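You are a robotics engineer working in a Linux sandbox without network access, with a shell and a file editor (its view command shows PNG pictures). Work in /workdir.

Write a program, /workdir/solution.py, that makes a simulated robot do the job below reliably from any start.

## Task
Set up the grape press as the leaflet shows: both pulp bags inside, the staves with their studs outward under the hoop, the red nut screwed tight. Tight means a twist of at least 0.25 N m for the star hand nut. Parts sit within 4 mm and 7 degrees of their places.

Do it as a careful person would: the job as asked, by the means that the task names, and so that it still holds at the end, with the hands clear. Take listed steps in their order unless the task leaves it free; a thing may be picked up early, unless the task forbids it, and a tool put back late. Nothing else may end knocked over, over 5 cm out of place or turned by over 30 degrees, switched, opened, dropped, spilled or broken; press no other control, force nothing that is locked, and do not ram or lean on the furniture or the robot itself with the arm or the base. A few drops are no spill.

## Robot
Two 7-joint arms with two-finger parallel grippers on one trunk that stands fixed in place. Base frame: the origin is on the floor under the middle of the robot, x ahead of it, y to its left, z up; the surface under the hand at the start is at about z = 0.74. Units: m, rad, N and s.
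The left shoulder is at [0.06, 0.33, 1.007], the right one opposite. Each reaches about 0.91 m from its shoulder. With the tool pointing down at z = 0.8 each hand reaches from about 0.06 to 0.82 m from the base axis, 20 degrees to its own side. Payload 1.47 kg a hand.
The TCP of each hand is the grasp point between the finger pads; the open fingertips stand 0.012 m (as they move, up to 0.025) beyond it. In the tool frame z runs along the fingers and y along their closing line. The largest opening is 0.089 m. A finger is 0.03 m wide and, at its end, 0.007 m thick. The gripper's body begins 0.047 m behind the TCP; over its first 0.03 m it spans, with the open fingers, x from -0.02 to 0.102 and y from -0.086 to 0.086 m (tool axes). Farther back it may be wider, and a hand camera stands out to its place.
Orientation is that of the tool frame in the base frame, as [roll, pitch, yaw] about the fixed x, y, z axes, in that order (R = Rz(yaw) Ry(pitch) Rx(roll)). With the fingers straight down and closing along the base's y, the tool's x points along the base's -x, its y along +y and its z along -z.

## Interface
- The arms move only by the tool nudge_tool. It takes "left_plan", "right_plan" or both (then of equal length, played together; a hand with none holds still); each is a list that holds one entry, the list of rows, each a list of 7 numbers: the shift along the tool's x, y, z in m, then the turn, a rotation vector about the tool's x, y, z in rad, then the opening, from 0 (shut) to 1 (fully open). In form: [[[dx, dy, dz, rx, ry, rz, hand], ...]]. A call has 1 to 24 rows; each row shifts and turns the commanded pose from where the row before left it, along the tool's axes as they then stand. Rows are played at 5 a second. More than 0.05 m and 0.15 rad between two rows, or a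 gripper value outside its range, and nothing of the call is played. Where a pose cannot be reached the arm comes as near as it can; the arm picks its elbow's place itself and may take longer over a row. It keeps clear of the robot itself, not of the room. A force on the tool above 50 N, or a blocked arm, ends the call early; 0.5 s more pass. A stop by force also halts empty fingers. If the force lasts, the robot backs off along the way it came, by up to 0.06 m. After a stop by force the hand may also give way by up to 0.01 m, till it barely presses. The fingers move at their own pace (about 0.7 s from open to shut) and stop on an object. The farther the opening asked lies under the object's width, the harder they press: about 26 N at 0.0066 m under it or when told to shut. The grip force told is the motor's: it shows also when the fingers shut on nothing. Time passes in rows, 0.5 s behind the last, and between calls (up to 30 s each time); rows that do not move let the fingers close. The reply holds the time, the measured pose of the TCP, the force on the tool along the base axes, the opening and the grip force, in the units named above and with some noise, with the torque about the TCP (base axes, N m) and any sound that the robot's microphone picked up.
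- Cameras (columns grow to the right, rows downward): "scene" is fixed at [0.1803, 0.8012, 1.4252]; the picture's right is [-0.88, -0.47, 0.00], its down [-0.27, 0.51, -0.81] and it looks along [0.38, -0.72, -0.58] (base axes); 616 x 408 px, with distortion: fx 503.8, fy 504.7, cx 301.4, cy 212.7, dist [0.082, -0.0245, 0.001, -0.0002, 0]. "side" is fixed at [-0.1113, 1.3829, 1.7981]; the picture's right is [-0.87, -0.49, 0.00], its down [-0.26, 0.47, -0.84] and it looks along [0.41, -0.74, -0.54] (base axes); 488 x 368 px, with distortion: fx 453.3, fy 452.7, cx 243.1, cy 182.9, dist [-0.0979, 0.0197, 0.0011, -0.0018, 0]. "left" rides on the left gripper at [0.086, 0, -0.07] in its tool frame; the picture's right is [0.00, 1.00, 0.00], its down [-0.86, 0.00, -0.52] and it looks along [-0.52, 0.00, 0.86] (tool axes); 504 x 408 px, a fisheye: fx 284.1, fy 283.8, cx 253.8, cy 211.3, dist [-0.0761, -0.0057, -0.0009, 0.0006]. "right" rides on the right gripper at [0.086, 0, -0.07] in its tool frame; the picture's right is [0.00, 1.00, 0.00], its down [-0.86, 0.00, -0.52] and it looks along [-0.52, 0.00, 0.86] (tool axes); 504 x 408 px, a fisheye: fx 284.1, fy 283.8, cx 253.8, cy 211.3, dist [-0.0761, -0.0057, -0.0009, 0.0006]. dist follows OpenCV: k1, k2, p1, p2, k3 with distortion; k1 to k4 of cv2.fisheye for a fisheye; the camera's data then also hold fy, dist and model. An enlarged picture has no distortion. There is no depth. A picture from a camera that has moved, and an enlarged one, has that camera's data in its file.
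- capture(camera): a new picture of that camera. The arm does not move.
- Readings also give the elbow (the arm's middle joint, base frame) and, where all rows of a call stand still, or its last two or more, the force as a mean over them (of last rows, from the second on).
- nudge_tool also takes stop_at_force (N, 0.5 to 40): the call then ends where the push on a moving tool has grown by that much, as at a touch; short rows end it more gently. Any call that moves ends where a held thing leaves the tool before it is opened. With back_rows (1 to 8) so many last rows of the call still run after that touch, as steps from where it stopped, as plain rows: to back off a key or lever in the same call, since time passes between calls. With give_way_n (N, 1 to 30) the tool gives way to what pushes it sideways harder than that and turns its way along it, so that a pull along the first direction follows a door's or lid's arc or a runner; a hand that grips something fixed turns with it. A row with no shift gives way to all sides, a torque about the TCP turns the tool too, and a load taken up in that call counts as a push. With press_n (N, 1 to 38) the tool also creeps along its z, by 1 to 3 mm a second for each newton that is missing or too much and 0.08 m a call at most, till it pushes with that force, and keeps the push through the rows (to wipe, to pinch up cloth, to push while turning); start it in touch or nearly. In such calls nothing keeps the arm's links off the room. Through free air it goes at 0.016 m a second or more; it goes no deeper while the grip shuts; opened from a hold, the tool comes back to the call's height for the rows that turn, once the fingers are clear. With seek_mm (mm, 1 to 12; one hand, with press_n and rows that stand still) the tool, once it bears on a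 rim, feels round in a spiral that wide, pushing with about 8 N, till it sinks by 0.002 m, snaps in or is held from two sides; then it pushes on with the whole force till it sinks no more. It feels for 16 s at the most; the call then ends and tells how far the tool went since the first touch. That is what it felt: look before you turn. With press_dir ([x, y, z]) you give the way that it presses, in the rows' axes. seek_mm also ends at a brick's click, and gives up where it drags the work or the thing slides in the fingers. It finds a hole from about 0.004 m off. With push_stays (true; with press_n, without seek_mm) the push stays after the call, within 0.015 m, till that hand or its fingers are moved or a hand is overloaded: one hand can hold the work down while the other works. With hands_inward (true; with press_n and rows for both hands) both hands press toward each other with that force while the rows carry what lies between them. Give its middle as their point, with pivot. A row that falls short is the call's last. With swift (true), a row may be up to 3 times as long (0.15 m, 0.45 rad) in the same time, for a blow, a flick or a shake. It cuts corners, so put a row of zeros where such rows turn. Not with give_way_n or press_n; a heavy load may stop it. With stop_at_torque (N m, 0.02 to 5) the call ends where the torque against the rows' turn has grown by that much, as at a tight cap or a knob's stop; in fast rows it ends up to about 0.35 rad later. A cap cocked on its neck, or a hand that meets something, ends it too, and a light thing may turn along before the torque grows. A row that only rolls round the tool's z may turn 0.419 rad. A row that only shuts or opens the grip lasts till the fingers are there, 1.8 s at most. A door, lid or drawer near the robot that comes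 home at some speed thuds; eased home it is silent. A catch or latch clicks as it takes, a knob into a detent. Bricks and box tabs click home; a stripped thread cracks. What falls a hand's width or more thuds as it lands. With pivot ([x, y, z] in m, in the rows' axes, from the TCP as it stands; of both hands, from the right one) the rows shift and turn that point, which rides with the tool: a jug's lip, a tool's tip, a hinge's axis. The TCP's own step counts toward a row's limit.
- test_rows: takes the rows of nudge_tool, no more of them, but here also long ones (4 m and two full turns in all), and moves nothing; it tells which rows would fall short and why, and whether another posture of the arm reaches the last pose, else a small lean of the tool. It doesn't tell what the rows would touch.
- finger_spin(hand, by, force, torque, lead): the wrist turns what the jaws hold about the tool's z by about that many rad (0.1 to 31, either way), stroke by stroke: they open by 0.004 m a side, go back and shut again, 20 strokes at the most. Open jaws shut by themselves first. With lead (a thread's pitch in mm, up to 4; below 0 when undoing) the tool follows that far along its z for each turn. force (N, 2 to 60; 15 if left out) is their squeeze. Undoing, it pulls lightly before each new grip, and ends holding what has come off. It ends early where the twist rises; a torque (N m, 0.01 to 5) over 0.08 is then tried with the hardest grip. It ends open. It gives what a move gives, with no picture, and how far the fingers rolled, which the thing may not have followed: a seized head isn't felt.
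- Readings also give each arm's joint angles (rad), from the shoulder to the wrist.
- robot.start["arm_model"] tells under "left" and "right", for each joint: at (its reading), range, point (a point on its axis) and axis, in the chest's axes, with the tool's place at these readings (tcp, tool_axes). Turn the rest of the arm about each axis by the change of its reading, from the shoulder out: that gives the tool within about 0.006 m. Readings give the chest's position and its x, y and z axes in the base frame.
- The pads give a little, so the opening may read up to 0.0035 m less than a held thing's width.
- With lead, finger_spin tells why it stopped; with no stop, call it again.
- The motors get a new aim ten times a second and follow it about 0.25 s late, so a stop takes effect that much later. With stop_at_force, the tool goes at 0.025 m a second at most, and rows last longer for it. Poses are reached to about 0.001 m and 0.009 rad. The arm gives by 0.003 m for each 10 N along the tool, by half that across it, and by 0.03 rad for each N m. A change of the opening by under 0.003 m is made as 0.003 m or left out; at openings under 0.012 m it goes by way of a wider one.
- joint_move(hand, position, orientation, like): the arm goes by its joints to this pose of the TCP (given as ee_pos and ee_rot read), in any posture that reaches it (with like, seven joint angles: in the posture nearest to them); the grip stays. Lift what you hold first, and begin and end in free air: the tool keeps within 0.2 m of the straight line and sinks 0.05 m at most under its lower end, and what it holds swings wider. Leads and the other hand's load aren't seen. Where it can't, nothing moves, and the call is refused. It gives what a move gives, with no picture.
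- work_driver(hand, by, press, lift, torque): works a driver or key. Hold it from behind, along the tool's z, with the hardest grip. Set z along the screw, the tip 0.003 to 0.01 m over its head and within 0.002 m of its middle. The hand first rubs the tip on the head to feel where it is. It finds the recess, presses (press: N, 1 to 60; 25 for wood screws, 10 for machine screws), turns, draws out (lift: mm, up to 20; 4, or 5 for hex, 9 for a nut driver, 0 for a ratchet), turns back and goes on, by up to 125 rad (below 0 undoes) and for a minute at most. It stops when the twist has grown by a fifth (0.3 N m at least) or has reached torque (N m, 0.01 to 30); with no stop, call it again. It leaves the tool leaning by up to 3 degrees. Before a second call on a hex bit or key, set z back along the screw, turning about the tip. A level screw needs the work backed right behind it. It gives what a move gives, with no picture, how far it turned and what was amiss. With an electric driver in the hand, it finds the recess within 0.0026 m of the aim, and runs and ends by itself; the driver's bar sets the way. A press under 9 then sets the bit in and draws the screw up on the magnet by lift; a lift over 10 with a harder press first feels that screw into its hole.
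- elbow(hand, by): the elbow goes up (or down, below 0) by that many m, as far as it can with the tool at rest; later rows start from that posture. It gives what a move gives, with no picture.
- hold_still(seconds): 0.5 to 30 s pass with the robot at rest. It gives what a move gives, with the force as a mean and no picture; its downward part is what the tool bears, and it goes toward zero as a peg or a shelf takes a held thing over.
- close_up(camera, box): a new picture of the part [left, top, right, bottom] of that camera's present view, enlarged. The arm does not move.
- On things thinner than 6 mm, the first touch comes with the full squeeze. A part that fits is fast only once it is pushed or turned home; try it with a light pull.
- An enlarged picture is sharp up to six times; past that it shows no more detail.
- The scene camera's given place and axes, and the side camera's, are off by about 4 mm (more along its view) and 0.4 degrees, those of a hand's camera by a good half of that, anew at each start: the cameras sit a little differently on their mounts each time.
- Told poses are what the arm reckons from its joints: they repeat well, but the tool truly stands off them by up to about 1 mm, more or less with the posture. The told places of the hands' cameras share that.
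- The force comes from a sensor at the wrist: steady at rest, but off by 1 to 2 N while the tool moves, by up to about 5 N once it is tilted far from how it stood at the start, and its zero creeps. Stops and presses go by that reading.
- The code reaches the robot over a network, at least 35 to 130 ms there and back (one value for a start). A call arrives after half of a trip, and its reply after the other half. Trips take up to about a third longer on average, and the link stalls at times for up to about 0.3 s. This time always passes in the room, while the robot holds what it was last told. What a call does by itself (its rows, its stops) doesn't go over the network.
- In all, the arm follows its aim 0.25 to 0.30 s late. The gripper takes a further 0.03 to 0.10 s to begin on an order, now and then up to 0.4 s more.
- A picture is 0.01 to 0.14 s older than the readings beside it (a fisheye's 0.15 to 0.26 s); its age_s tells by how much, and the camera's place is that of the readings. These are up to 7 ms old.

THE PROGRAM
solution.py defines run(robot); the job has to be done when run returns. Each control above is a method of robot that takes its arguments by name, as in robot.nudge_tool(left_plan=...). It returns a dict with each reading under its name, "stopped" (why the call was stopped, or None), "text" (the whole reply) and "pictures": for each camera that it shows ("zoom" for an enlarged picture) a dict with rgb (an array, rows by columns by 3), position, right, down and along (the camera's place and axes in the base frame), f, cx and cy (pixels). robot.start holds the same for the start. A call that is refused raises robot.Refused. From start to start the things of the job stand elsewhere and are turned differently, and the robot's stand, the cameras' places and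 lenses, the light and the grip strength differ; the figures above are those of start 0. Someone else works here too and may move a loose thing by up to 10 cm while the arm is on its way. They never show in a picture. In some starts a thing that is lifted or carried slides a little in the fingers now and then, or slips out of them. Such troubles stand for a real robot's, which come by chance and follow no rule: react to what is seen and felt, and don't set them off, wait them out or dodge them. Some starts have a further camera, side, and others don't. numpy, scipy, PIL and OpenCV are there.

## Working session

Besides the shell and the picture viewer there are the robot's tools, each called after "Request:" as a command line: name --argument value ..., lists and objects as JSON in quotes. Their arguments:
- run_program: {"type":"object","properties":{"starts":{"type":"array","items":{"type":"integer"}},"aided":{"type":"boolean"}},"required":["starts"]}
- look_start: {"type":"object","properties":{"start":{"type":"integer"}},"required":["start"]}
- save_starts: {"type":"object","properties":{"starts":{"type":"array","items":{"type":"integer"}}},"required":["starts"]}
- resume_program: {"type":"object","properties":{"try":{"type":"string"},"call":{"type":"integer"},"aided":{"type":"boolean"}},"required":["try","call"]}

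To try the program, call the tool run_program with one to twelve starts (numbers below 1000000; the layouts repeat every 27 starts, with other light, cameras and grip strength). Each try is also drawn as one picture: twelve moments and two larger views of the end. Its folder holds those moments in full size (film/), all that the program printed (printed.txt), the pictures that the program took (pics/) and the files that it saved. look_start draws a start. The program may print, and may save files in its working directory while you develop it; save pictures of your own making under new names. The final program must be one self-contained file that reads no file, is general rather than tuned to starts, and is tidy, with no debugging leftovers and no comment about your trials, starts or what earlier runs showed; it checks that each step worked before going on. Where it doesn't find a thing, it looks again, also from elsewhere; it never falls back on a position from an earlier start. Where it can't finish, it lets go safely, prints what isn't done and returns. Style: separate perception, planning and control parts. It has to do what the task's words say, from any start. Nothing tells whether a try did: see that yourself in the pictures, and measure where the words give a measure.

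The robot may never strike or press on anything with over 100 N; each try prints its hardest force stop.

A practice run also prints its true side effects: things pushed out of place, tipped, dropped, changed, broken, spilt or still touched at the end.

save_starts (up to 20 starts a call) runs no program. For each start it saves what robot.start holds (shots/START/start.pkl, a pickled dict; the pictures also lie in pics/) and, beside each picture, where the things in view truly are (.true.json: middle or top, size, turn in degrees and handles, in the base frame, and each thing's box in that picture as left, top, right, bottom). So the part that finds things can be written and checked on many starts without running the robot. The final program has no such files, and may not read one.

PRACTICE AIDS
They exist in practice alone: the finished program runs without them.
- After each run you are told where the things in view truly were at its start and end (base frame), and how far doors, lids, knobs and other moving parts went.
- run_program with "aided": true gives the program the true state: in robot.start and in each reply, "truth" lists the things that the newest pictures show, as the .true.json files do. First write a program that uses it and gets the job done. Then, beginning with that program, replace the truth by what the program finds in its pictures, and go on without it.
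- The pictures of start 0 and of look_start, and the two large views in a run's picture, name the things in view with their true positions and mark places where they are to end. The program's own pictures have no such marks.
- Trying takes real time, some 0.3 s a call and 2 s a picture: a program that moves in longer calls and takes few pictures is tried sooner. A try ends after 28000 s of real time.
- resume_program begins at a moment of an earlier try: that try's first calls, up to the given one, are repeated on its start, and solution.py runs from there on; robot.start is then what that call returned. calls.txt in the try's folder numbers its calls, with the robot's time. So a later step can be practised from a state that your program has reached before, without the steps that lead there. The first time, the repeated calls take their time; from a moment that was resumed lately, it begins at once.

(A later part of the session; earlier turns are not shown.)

```bash
cd /workdir && ls && ls src dev && wc -l src/*.py
```

```text
__pycache__
build.sh
dev
mk.sh
pics
runs
shots
solution.py
src
start0
v
dev:
c1.py
cam.py
data.py
fit.py
harness.py
lib.py
m1.py
m2.py
m3.py
m4.py
m5.py
m6.py
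m_a.py
m_b.py
mont.py
t1.py
t2.py
t3.py
t4.py
t5.py
t6.py
t7.py
t8.py
x0.py
x1.py

src:
a_base.py
b_kit.py
c_see.py
d_see2.py
d_see2b.py
d_see3.py
e_plan.py
f_plan2.py
g_control.py
h_job.py
  156 src/a_base.py
  132 src/b_kit.py
  335 src/c_see.py
   40 src/d_see2.py
   44 src/d_see2b.py
  128 src/d_see3.py
  175 src/e_plan.py
  140 src/f_plan2.py
  180 src/g_control.py
  156 src/h_job.py
 1486 total
```

```bash
cd /workdir && cat src/a_base.py src/b_kit.py
```

```text
"""Sets up the grape press: pulp bags, staves, hoop, plate, washer and star nut.

The parts of this file, in order: geometry, the kit, perception, planning, control, the job.
Poses are 4 x 4 matrices in the robot's base frame; units are m, rad, N and s.
"""
import collections
import copy
import itertools

import cv2
import numpy as np
from scipy.ndimage import map_coordinates
from scipy.optimize import least_squares, linear_sum_assignment
from scipy.spatial import ConvexHull
from scipy.spatial.transform import Rotation


class Trouble(Exception):
    """A step did not work, and the job cannot go on."""


class Dropped(Exception):
    """What the hand carried has left it."""


# ======================================================================================
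# Geometry
# ======================================================================================

DEG = np.pi / 180
UP = np.array([0.0, 0.0, 1.0])
FINGERS_DOWN = np.diag([1.0, -1.0, -1.0, 1.0])
inverse = np.linalg.inv
norm = np.linalg.norm


def shift(x=0.0, y=0.0, z=0.0):
    pose = np.eye(4)
    pose[:3, 3] = x, y, z
    return pose


def spin(x=0.0, y=0.0, z=0.0):
    """The turn with this rotation vector."""
    pose = np.eye(4)
    pose[:3, :3] = cv2.Rodrigues(np.array([x, y, z], float))[0]
    return pose


def offset(values):
    """A shift and a rotation vector, six numbers, as a pose."""
    return shift(*values[:3]) @ spin(*values[3:6])


def turn_of(pose):
    return Rotation.from_matrix(pose[:3, :3]).as_rotvec()


def place(pose, points):
    return np.asarray(points, float) @ pose[:3, :3].T + pose[:3, 3]


def moved(pose, by):
    return shift(*by) @ pose


def turned(pose, by, about=None):
    """The pose turned by a rotation vector in base axes, about a point or its own origin."""
    about = pose[:3, 3] if about is None else np.asarray(about)
    return shift(*about) @ spin(*by) @ shift(*-about) @ pose


def unit(vector):
    return vector / (norm(vector, axis=-1, keepdims=True) + 1e-12)


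def wrap(angle, period=2 * np.pi):
    return (angle + period / 2) % period - period / 2


def bearing(vector):
    return np.arctan2(vector[1], vector[0])


def swing(a, b):
    """The rotation vector of the least turn that takes direction a to direction b."""
    axis = np.cross(a, b)
    return unit(axis) * np.arctan2(norm(axis), a @ b)


def tilt_of(pose):
    return np.arccos(np.clip(pose[2, 2], -1, 1))


def levelled(pose):
    return turned(pose, swing(pose[:3, 2], UP))


def tool_pose(position, heading, pitch=0.0):
    """Fingers down, the camera on the side of `heading`, the fingers leaning toward it by `pitch`."""
    return shift(*position) @ spin(z=heading) @ FINGERS_DOWN @ spin(y=pitch)


def lean_and_heading(tool):
    lean = swing(-UP, tool[:3, 2])
    return lean, bearing((spin(*-lean) @ tool)[:3, 0])


def circle(radius, z, count=48):
    angles = np.linspace(0, 2 * np.pi, count, endpoint=False)
    return np.stack([radius * np.cos(angles), radius * np.sin(angles), np.full(count, z)], 1)


class Solid:
    """A box, or an upright cylinder, by the pose of its middle and its half sizes."""

    def __init__(self, pose, half, is_round=False):
        self.pose, self.half, self.is_round = pose, np.array(half, float), is_round

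    def at(self, pose):
        return Solid(pose @ self.pose, self.half, self.is_round)

    def distance(self, points):
        local = np.abs((points - self.pose[:3, 3]) @ self.pose[:3, :3])
        if self.is_round:
            beyond = np.stack([np.hypot(local[..., 0], local[..., 1]), local[..., 2]], -1) - self.half[1:]
        else:
            beyond = local - self.half
        return norm(np.maximum(beyond, 0), axis=-1) + np.minimum(beyond.max(-1), 0)

    def surface(self, spacing):
        grid = np.meshgrid(*[np.linspace(-h, h, int(2 * h / spacing) + 2) for h in self.half])
        points = np.stack(grid, -1).reshape(-1, 3)
        points = points[(np.abs(points) > self.half - 1e-9).any(1)]
        if self.is_round:
            flat = points[:, :2]
            points[:, :2] = unit(flat) * np.abs(flat).max(1, keepdims=True)
        return place(self.pose, points)


def box(x, y, z):
    """The box that spans these three ranges."""
    low, high = np.sort(np.array([x, y, z], float)).T
    return Solid(shift(*(low + high) / 2), (high - low) / 2)


def cylinder(radius, bottom, top):
    return Solid(shift(z=(bottom + top) / 2), (radius, radius, (top - bottom) / 2), True)


def clearance(points, solids, far=0.03):
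    """The least distance from the points to the solids, `far` at most."""
    middle = (points.min(0) + points.max(0)) / 2
    extent = norm(points.max(0) - middle)
    return min([far] + [s.distance(points).min() for s in solids if s.distance(middle) < extent + far])


# ======================================================================================
# The kit: sizes of the parts, and the places that the leaflet gives them
# ======================================================================================
# The press frame lies on the mat under the spindle. The spout points along its -x and
# the rib runs along its y. A part's frame lies in the middle of its underside.

TABLE_Z = 0.74
BOARD_THICKNESS = 0.012
MAT_Z = TABLE_Z + BOARD_THICKNESS
BOARD_X, BOARD_Y = (-0.120, 0.180), (-0.395, 0.395)

PAN_RADIUS, PAN_RIM_INSIDE, PAN_HEIGHT, PAN_FLOOR = 0.0935, 0.089, 0.040, 0.026
SOCKET_RADIUS, SOCKET_HALF_DEPTH, SOCKET_HALF_WIDTH, RING_OUTSIDE = 0.0605, 0.0056, 0.0131, 0.069
SPINDLE_RADIUS, SPINDLE_TOP = 0.006, 0.158
SOCKET_STEPS = ([60, 30, 0, -30, -60, -90], [90, 120, 150, 180, 210, 240])

STAVE_THICKNESS, STAVE_WIDTH, STAVE_HEIGHT, STUD_HEIGHT = 0.010, 0.025, 0.095, 0.065
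RACK_X, RACK_Y = (-0.075, -0.020, 0.035), (0.155, 0.210, 0.265, 0.320)
RACK_HEIGHT = 0.015

BAG_THICKNESS, BAG_LENGTH, BAG_HEIGHT, BAG_BEVEL = 0.040, 0.096, 0.055, 0.007
BAG_FROM_SPINDLE = 0.029

HOOP_RADIUS, HOOP_THICKNESS, HOOP_BAND, HOOP_ON_BARS = 0.0685, 0.0016, 0.0125, 0.008
HANDLE_RADIUS, HANDLE_WIDTH, HANDLE_TOP = 0.0888, 0.018, 0.036
PLATE_RADIUS, PLATE_DISC, HUB_RADIUS, PLATE_HEIGHT, HOLE_RADIUS = 0.052, 0.012, 0.021, 0.047, 0.0076
WASHER_RADIUS, WASHER_HEIGHT = 0.017, 0.012
NUT_RADIUS, NUT_HEIGHT, WING_RADIUS, WING_THICKNESS, WING_BOTTOM = 0.0149, 0.025, 0.0278, 0.0072, 0.009
WING_ROUNDING, NUT_TORQUE = 0.0022, 0.25


def socket_pose(press, azimuth):
    """Where a stave stands in its socket; the stave's x is the way its stud points."""
    return press @ spin(z=azimuth * DEG) @ shift(SOCKET_RADIUS, 0, PAN_FLOOR)


def pocket_pose(press, side):
    """Where a bag stands, beyond the rib (side 0) or before it (1); its x is toward its round side."""
    return press @ spin(z=side * np.pi) @ shift(BAG_FROM_SPINDLE, 0, PAN_FLOOR)


def seat_height(kind):
    """How high above the mat a part's underside ends."""
    plate = PAN_FLOOR + BAG_HEIGHT
    return {"hoop": PAN_FLOOR + STUD_HEIGHT + 0.004, "plate": plate, "washer": plate + PLATE_HEIGHT,
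            "nut": plate + PLATE_HEIGHT + WASHER_HEIGHT}[kind]


def bag_corners(scale, z):
    """The outline of a bag at one height: a half round with blunt ends."""
    arc = circle(0.0484, z, 48)
    arc = arc[arc[:, 0] > 0.012] - (BAG_FROM_SPINDLE, 0, 0)
    ends = [[x, side * y, z] for side in (1, -1) for x, y in ((-0.0194, 0.0436), (-0.0154, 0.0464))]
    return np.vstack([arc, ends]) * (scale, scale, 1)


def rounded(solid, radius):
    """Points on a box with rounded edges."""
    core = np.array(list(itertools.product((1, -1), repeat=3))) * (solid.half - radius)
    ways = unit(np.array([way for way in itertools.product((0, 1), repeat=3) if any(way)], float))
    return place(solid.pose, np.vstack([corner + radius * np.sign(corner) * ways for corner in core]))


def drum(radius, bottom, top):
    return np.vstack([circle(radius, bottom), circle(radius, top)])


def pair(half):
    return -half, half


WINGS = [box(pair(WING_RADIUS), pair(WING_THICKNESS / 2), (WING_BOTTOM, NUT_HEIGHT - 0.0005)).at(spin(z=a))
         for a in (0, np.pi / 2)]

HANDLES = [box(pair(0.0067), pair(HANDLE_WIDTH / 2), (0.001, HANDLE_TOP)).at(shift(y=s * HANDLE_RADIUS)) for s in (1, -1)]

SOLIDS = {
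    "stave": [box(pair(STAVE_THICKNESS / 2), pair(STAVE_WIDTH / 2), (0, STAVE_HEIGHT)),
              box((0, 0.013), pair(0.004), (STUD_HEIGHT - 0.004, STUD_HEIGHT + 0.004))],
    "bag": [box((-0.02, x), pair(y), (0, BAG_HEIGHT))
            for x, y in ((-0.008, 0.048), (0.004, 0.040), (0.013, 0.031), (0.020, 0.018))],
    "hoop": [box((HOOP_RADIUS - 0.002, HOOP_RADIUS + 0.002), pair(0.019), (0, HOOP_BAND)).at(spin(z=k * 30 * DEG))
             for k in range(12)]
    + HANDLES,
    "plate": [cylinder(PLATE_RADIUS, 0, PLATE_DISC), cylinder(HUB_RADIUS, 0, PLATE_HEIGHT)],
    "washer": [cylinder(WASHER_RADIUS, 0, WASHER_HEIGHT)],
    "nut": [cylinder(NUT_RADIUS, 0, NUT_HEIGHT)] + WINGS,
}

PIECES = {
    "pan": [drum(PAN_RADIUS, 0.012, PAN_HEIGHT)],
    "stave": [SOLIDS["stave"][0].surface(1.0)],
    "bag": [np.vstack([bag_corners(0.9, 0.0005), bag_corners(1, BAG_BEVEL),
                       bag_corners(1, BAG_HEIGHT - BAG_BEVEL), bag_corners(0.9, BAG_HEIGHT - 0.0005)])],
    "hoop": [s.surface(1.0) for s in SOLIDS["hoop"]],
    "plate": [drum(PLATE_RADIUS, 0, PLATE_DISC), drum(HUB_RADIUS, 0, PLATE_HEIGHT)],
    "washer": [drum(WASHER_RADIUS, 0, WASHER_HEIGHT)],
    "nut": [drum(NUT_RADIUS, 0, NUT_HEIGHT)] + [rounded(wing, WING_ROUNDING) for wing in WINGS],
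}
CORNERS = {kind: np.vstack(pieces) for kind, pieces in PIECES.items()}


class Part:
    """A loose part and where it is believed to be."""

    def __init__(self, kind, pose):
        self.kind, self.pose, self.is_placed = kind, pose, False

    def solids(self):
        return [s.at(self.pose) for s in SOLIDS[self.kind]]

    def corners(self):
        return place(self.pose, CORNERS[self.kind])

    def radius(self):
        return norm(self.corners() - self.middle(), axis=1).max()

    def middle(self):
        return place(self.pose, [0, 0, CORNERS[self.kind][:, 2].max() / 2])


FIXTURES = {
    "table": [box(pair(2), pair(2), (-0.2, -BOARD_THICKNESS))],
    "board": [box(BOARD_X, BOARD_Y, (-0.02, 0))],
    "leaflet": [box((0, 0.10), (-0.205, 0.230), (0, 0.305)).at(shift(0.198, 0, -BOARD_THICKNESS) @ spin(y=27 * DEG))],
    "pan": [cylinder(PAN_RADIUS, 0, PAN_HEIGHT), box((-0.115, 0), pair(0.008), (0, PAN_FLOOR))],
    "spindle": [cylinder(SPINDLE_RADIUS, 0, SPINDLE_TOP)],
    "holders": [box((x - 0.009, x + 0.009), (y - 0.017, y + 0.017), (0, RACK_HEIGHT)) for x in RACK_X for y in RACK_Y],
    "bars": [box((-0.11, 0.04), (y - 0.006, y + 0.006), (0, HOOP_ON_BARS)) for y in (-0.19, -0.29)],
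}
```

```bash
cd /workdir && cat src/g_control.py src/h_job.py
```

```text
# ======================================================================================
# Control
# ======================================================================================

LONGEST_STEP, WIDEST_TURN, MOST_ROWS = 0.048, 0.145, 24


class Link:
    """The robot, and its newest readings."""

    def __init__(self, robot):
        self.robot, self.readings, self.at_rest = robot, robot.start, True

    def call(self, control, **arguments):
        reply = getattr(self.robot, control)(**arguments)
        self.readings = {**self.readings, **reply}
        return reply

    def rest(self):
        """Pictures and forces lag behind a move."""
        if not self.at_rest:
            self.call("hold_still", seconds=0.5)
            self.at_rest = True


class Arm:
    """One arm with its gripper and its camera."""

    def __init__(self, link, name):
        self.link, self.name = link, name
        self.aim = self.pose
        self.opening = min(self.gap / FULL_GAP, 1.0)
        self.held, self.grasp, self.held_gap = None, None, 0.0
        self.lens = Camera(link.readings["pictures"][name])
        self.mount = inverse(self.pose) @ self.lens.pose
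        self.mount_error, self.cast = np.eye(4), np.zeros(2)

    # ------------------------------------------------------------------------ readings

    def read(self, what):
        return np.array(self.link.readings[f"{self.name}_{what}"], float)

    @property
    def pose(self):
        return shift(*self.read("ee_pos")) @ spin(*Rotation.from_euler("xyz", self.read("ee_rot")).as_rotvec())

    @property
    def gap(self):
        return float(self.read("finger_gap"))

    @property
    def force(self):
        return self.read("force")

    def held_pose(self):
        return self.pose @ inverse(self.grasp)

    # ------------------------------------------------------------------------ pictures

    def view(self, control, **arguments):
        self.link.rest()
        pictures = self.link.call(control, camera=self.name, **arguments)["pictures"]
        return View(pictures["zoom" if control == "close_up" else self.name], self.mount_error, self.cast)

    def glance(self):
        return self.view("capture")

    def zoom(self, points, margin):
        """An enlarged picture of the points and `margin` round them."""
        camera = self.lens.at(self.pose @ self.mount @ self.mount_error)
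        pixels = camera.project(points)
        pad = margin * camera.focal[0] / norm(np.mean(points, 0) - camera.pose[:3, 3])
        half = np.clip((pixels.max(0) - pixels.min(0)).max() / 2 + pad, 42, 150)
        middle = np.clip((pixels.max(0) + pixels.min(0)) / 2, half, camera.size - half - 1)
        return self.view("close_up", box=[int(v) for v in (*(middle - half), *(middle + half))])

    # --------------------------------------------------------------------------- moves

    def rows_to(self, poses, step):
        """The rows from the commanded pose through these poses, each with the pose it ends at."""
        rows, at = [], self.aim
        for pose in poses:
            travel, turn = pose[:3, 3] - at[:3, 3], turn_of(inverse(at) @ pose)
            count = int(max(norm(travel) / step, norm(turn) / WIDEST_TURN) - 1e-6) + 1
            for _ in range(max(count, 1)):
                row = [*(travel / count @ at[:3, :3]), *(turn / count)]
                at = at @ offset(row)
                rows.append(([float(v) for v in row] + [float(self.opening)], at))
        return rows

    def play(self, poses, step=LONGEST_STEP, rest=False, **options):
        """Moves through the poses. Gives None, or why the robot stopped early."""
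        rows = self.rows_to(list(poses) + 2 * rest * [poses[-1]], step)
        stopped = None
        while rows and not stopped:
            now, rows = rows[:MOST_ROWS], rows[MOST_ROWS:]
            stopped = self.link.call("nudge_tool", **{f"{self.name}_plan": [[row for row, _ in now]]}, **options)["stopped"]
            self.aim = self.nearest_to_tool([self.aim] + [pose for _, pose in now]) if stopped else now[-1][1]
            if stopped and "as much as was asked" not in stopped: print("   STOP", stopped)  # dbg
            self.link.at_rest = rest and not stopped
            self.check_hold()
        error = inverse(self.aim) @ self.pose
        if options.get("press_n") or norm(error[:3, 3]) > 0.006 or norm(turn_of(error)) > 0.04:
            if not options.get("press_n"): print("   RESYNC", (error[:3, 3] * 1000).round(1), turn_of(error).round(3), self.read("joint angles"))  # dbg
            self.aim = self.pose
        return stopped

    def nearest_to_tool(self, path):
        """The pose on the path where the tool has got to: there a stop leaves the commanded pose."""
        tool = self.pose
        between = [moved(a, t * (b[:3, 3] - a[:3, 3])) @ spin(*t * turn_of(inverse(a) @ b))
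                   for a, b in zip(path, path[1:]) for t in np.linspace(0, 1, 21)]
        return min(between, key=lambda p: norm(p[:3, 3] - tool[:3, 3]) + 0.03 * norm(p[:3, :3] - tool[:3, :3]))

    def check_hold(self):
        if self.held is not None and self.gap < 0.55 * self.held_gap:
            part, part.pose = self.held, self.held_pose()
            self.held = None
            raise Dropped(part.kind)

    def move(self, pose, **options):
        return self.play([pose], **options)

    def move_by(self, by, **options):
        return self.move(moved(self.aim, by), **options)

    def travel(self, goal, rest=False):
        """Goes to a pose in free air, over everything on the table."""
        hanging = gripper_points(self.gap)
        if self.held is not None:
            hanging = np.vstack([hanging, place(inverse(self.grasp), CORNERS[self.held.kind])])
        for _ in range(3):
            up, across, down = route(self.name, self.aim, goal, hanging)
            if self.held is None and abs(self.read("joint angles")[2]) > 0.6:
                print("   elbow reset", self.read("joint angles"))  # dbg
                self.play(up + [within_reach(self.name, moved(up[-1] if up else self.aim, 0.05 * UP), 0.02)])
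                self.swing_to(self.aim)
                continue
            if not self.play(up + up[-1:] + across + across[-1:] + down, rest=rest):
                if norm(self.pose[:3, 3] - goal[:3, 3]) < 0.006:
                    return
        raise Trouble(f"the {self.name} arm does not get to {goal[:3, 3].round(3)}")

    def swing_to(self, goal):
        """Goes by the joints, into the elbow-up posture; only well above the table."""
        self.link.call("joint_move", hand=self.name, position=goal[:3, 3].tolist(),
                       orientation=Rotation.from_matrix(goal[:3, :3]).as_euler("xyz").tolist(),
                       like=[float(angle) for angle in posture(self.name, goal)])
        self.aim, self.link.at_rest = goal, False

    def centre(self, point, target, tolerance=0.0004):
        """Corrects by the readings till a point of the tool frame is over the target."""
        for _ in range(2):
            error = (target - place(self.pose, point)) * (1, 1, 0)
            if norm(error) > tolerance:
                self.move_by(error)

    def open_to(self, gap):
        self.opening = float(np.clip(gap / FULL_GAP, 0, 1))

    def set_gap(self, gap):
        self.open_to(gap)
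        self.move(self.aim)

    def grip(self, part, grasp, least, most):
        """Shuts the fingers; tells whether they hold something of the expected width."""
        self.set_gap(0.0)
        if least <= self.gap <= most:
            self.held, self.grasp, self.held_gap = part, grasp, self.gap
        print("   grip", part.kind, self.gap, self.read("grip_force"), self.force)  # dbg
        return self.held is not None

    def release(self, wider):
        """Opens the fingers by that much more."""
        if self.held is not None:
            self.held.pose = self.held_pose()
        self.held = None
        self.set_gap(self.gap + wider)


# ======================================================================================
# The job
# ======================================================================================

def survey_pose(hand):
    return tool_pose((0.56, 0.27 * SIDE[hand], 1.10), 0.0, 31 * DEG)


def rest_pose(hand):
    return tool_pose((0.40, 0.46 * SIDE[hand], 1.03), 0.25 * SIDE[hand], 10 * DEG)


class Job:
    def __init__(self, robot):
        self.link = Link(robot)
        self.arms = {hand: Arm(self.link, hand) for hand in HANDS}
        self.press = None
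        self.parts = []
        self.clutter = []
        self.rack = []
        self.mouth_error = {hand: 0.0 for hand in HANDS}

    def log(self, *words):  # dbg
        print(f"[{self.link.readings['time_s']:.0f}s #{self.link.robot.count}]", *words)  # dbg

    def solids(self, *without):
        """Everything on the table, but for some parts or named fixtures."""
        fixed = [s.at(self.press) for name, solids in FIXTURES.items() if name not in without for s in solids]
        return fixed + self.clutter + [s for part in self.parts if part not in without for s in part.solids()]

    def use(self, hand):
        """The arm, with the other one out of its way."""
        for other in self.arms.values():
            if other.name != hand and norm(other.aim[:3, 3] - rest_pose(other.name)[:3, 3]) > 0.02:
                other.travel(rest_pose(other.name))
        return self.arms[hand]

    # ------------------------------------------------------------------ looking round

    def survey(self):
        """Finds the press and tells each hand's camera how it sits."""
        for arm in self.arms.values():
            arm.open_to(FULL_GAP)
            arm.move_by(max(1.06 - arm.aim[2, 3], 0) * UP)
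            arm.swing_to(survey_pose(arm.name))
        views = []
        for arm in self.arms.values():
            arm.cast = colour_cast(arm.glance())
            views.append(arm.glance())
        self.press, self.wide = find_press(views), views
        if self.press is None:
            raise Trouble("the press is not in sight")
        for hand in reversed(HANDS):
            self.calibrate(self.use(hand))
        self.rack = [Part("stave", self.press @ shift(x, y, 0) @ spin(z=np.pi)) for x in RACK_X for y in RACK_Y]
        self.parts += self.rack

    def calibrate(self, arm):
        target, views = place(self.press, PAN_HEIGHT * UP), []
        for twist, pitch in np.array([(-70, 10), (0, 30), (70, 10)]) * DEG:
            arm.travel(view_pose(arm.name, target, 0.27, self.solids(), twist * SIDE[arm.name], pitch), rest=True)
            views.append(arm.zoom(place(self.press, CORNERS["pan"]), 0.025))
        press, error, share = calibrate(views, self.press)
        self.log("calibrated", arm.name, press[:3, 3].round(4), round(bearing(press[:, 0]) / DEG, 2), (error[:3, 3] * 1000).round(1), (turn_of(error) * 1000).round(1), round(share, 2))  # dbg
        if share < 0.3:
            raise Trouble("the pan does not show clearly")
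        self.press, arm.mount_error = press, error

    # ------------------------------------------------------------------------- staves

    def set_staves(self):
        for number, step in enumerate(SOCKET_STEPS):
            waiting = [socket_pose(self.press, a) for later in SOCKET_STEPS[number:] for a in later]
            choice = assign_staves(self.rack, waiting)
            moves = [(self.rack[choice[k]], waiting[k]) for k in range(len(step))]
            for stave, socket in sorted(moves, key=lambda move: stave_ways(move[0].pose, move[1])[0][1], reverse=True):
                self.set_stave(stave, socket)
                self.rack.remove(stave)

    def set_stave(self, stave, socket):
        others = self.solids(stave)
        for _, hand, grasp, lean in stave_ways(stave.pose, socket):
            entry = socket_entry(hand, socket, lean)
            if (room(stave.pose @ grasp, STAVE_GAP, others) > 0.003
                    and room(look_pose(entry, grasp), STAVE_THICKNESS, others, (0, 0.04), UP) > 0.002):
                break
        else:
            raise Trouble("no arm can bring a stave to its socket")
        arm = self.use(hand)
        self.log("stave", hand, "az", round(bearing(socket[:, 0]) / DEG), "pitch", round(np.arcsin(grasp[2, 0]) / DEG), "lean", round(lean / DEG), "slack", round(slack(hand, entry @ grasp), 3))  # dbg
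        self.take_stave(arm, stave, grasp)
        self.seat_stave(arm, stave, entry)

    def take_stave(self, arm, stave, grasp):
        arm.open_to(STAVE_GAP)
        arm.travel(within_reach(arm.name, moved(stave.pose @ grasp, 0.035 * UP), 0.004), rest=True)
        found = find_rack_stave(arm.zoom(stave.corners(), 0.015), stave.pose, self.solids(stave))
        if found is not None: self.log("rack", ((inverse(stave.pose) @ found)[:3, 3] * 1000).round(1))  # dbg
        if arm.move(stave.pose @ grasp, stop_at_force=8):
            raise Trouble("the fingers met something")
        if not arm.grip(stave, inverse(stave.pose) @ arm.pose, 0.007, 0.013):
            raise Trouble("no stave")
        arm.grasp = shift(x=-arm.grasp[0, 3]) @ arm.grasp
        arm.move_by(0.022 * UP)

    def aim_stave(self, arm, entry):
        """Looks at the stave's foot and the socket together; gives the socket's mouth as seen."""
        stave = arm.held
        view = arm.zoom(np.vstack([place(arm.held_pose(), [[0, 0, 0], [0, 0, 0.05]]), entry[:3, 3]]), 0.028)
        others = self.solids(stave, "pan", "board", "table")
        stave.pose, stave_share = see_held_stave(view, arm.held_pose(), others)
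        fingers = [s.at(arm.pose) for s in gripper_solids(arm.gap)[:8]]
        press, pan_share = see_pan(view, self.press, others + stave.solids() + fingers)
        self.log("seen stave", ((inverse(arm.held_pose()) @ stave.pose)[:3, 3] * 1000).round(1), (turn_of(inverse(arm.held_pose()) @ stave.pose) * 1000).round(), round(stave_share, 2), "pan", ((press - self.press)[:2, 3] * 1000).round(1), round(pan_share, 2))  # dbg
        if stave_share > 0.4:
            arm.grasp = inverse(stave.pose) @ arm.pose
        return press @ inverse(self.press) @ entry if pan_share > 0.3 else entry

    def seat_stave(self, arm, stave, entry):
        depth = PAN_HEIGHT - PAN_FLOOR
        for attempt in range(4):
            look = within_reach(arm.name, look_pose(entry, arm.grasp), 0.004)
            if attempt:
                arm.play([moved(arm.aim, 0.012 * UP), look], rest=True)
            else:
                arm.travel(look, rest=True)
            mouth = self.aim_stave(arm, entry)
            foot = inverse(arm.grasp)[:3, 3]
            arm.play([moved(mouth, 0.008 * UP) @ arm.grasp, moved(mouth, 0.003 * UP) @ arm.grasp], rest=True)
            e0 = (place(inverse(mouth), place(arm.pose, foot)) * 1000).round(1)  # dbg
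            arm.centre(foot, mouth[:3, 3])
            e1 = (place(inverse(mouth), place(arm.pose, foot)) * 1000).round(1)  # dbg
            stop = arm.move_by(-0.008 * mouth[:3, 2], step=0.001, stop_at_force=3)
            self.log("probe", e0, e1, (place(inverse(mouth), place(arm.pose, foot)) * 1000).round(1), bool(stop), arm.force)  # dbg
            if mouth[2, 3] - place(arm.pose, foot)[2] < 0.003:
                arm.zoom(place(arm.held_pose(), [[0, 0, 0]]), 0.02)  # dbg
                self.wiggle(arm, 0.003)
                self.log("wiggle", (place(inverse(mouth), place(arm.pose, foot)) * 1000).round(1), arm.force)  # dbg
            if mouth[2, 3] - place(arm.pose, foot)[2] >= 0.003:
                stop = arm.move(moved(arm.aim, (mouth[2, 3] - depth - 0.004 - place(arm.pose, foot)[2]) * mouth[:3, 2]), step=0.002, stop_at_force=4)
                self.log("home", (place(inverse(mouth), place(arm.pose, foot)) * 1000).round(1), bool(stop), arm.force)  # dbg
                if mouth[2, 3] - place(arm.pose, foot)[2] >= 0.007:
                    arm.release(0.008)
                    arm.move_by(0.025 * UP)
                    return
        raise Trouble("a stave does not go into its socket")

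    @staticmethod
    def wiggle(arm, radius):
        """Presses lightly and feels round for the hole."""
        radii = np.minimum(0.0004 * np.arange(1, 19), radius)
        spiral = [moved(arm.aim, r * spin(z=k * 60 * DEG)[:3, 0]) for k, r in enumerate(radii)]
        down = (-UP @ arm.aim[:3, :3]).tolist()
        arm.play(spiral + [arm.aim], rest=True, press_n=2.5, press_dir=down)
```

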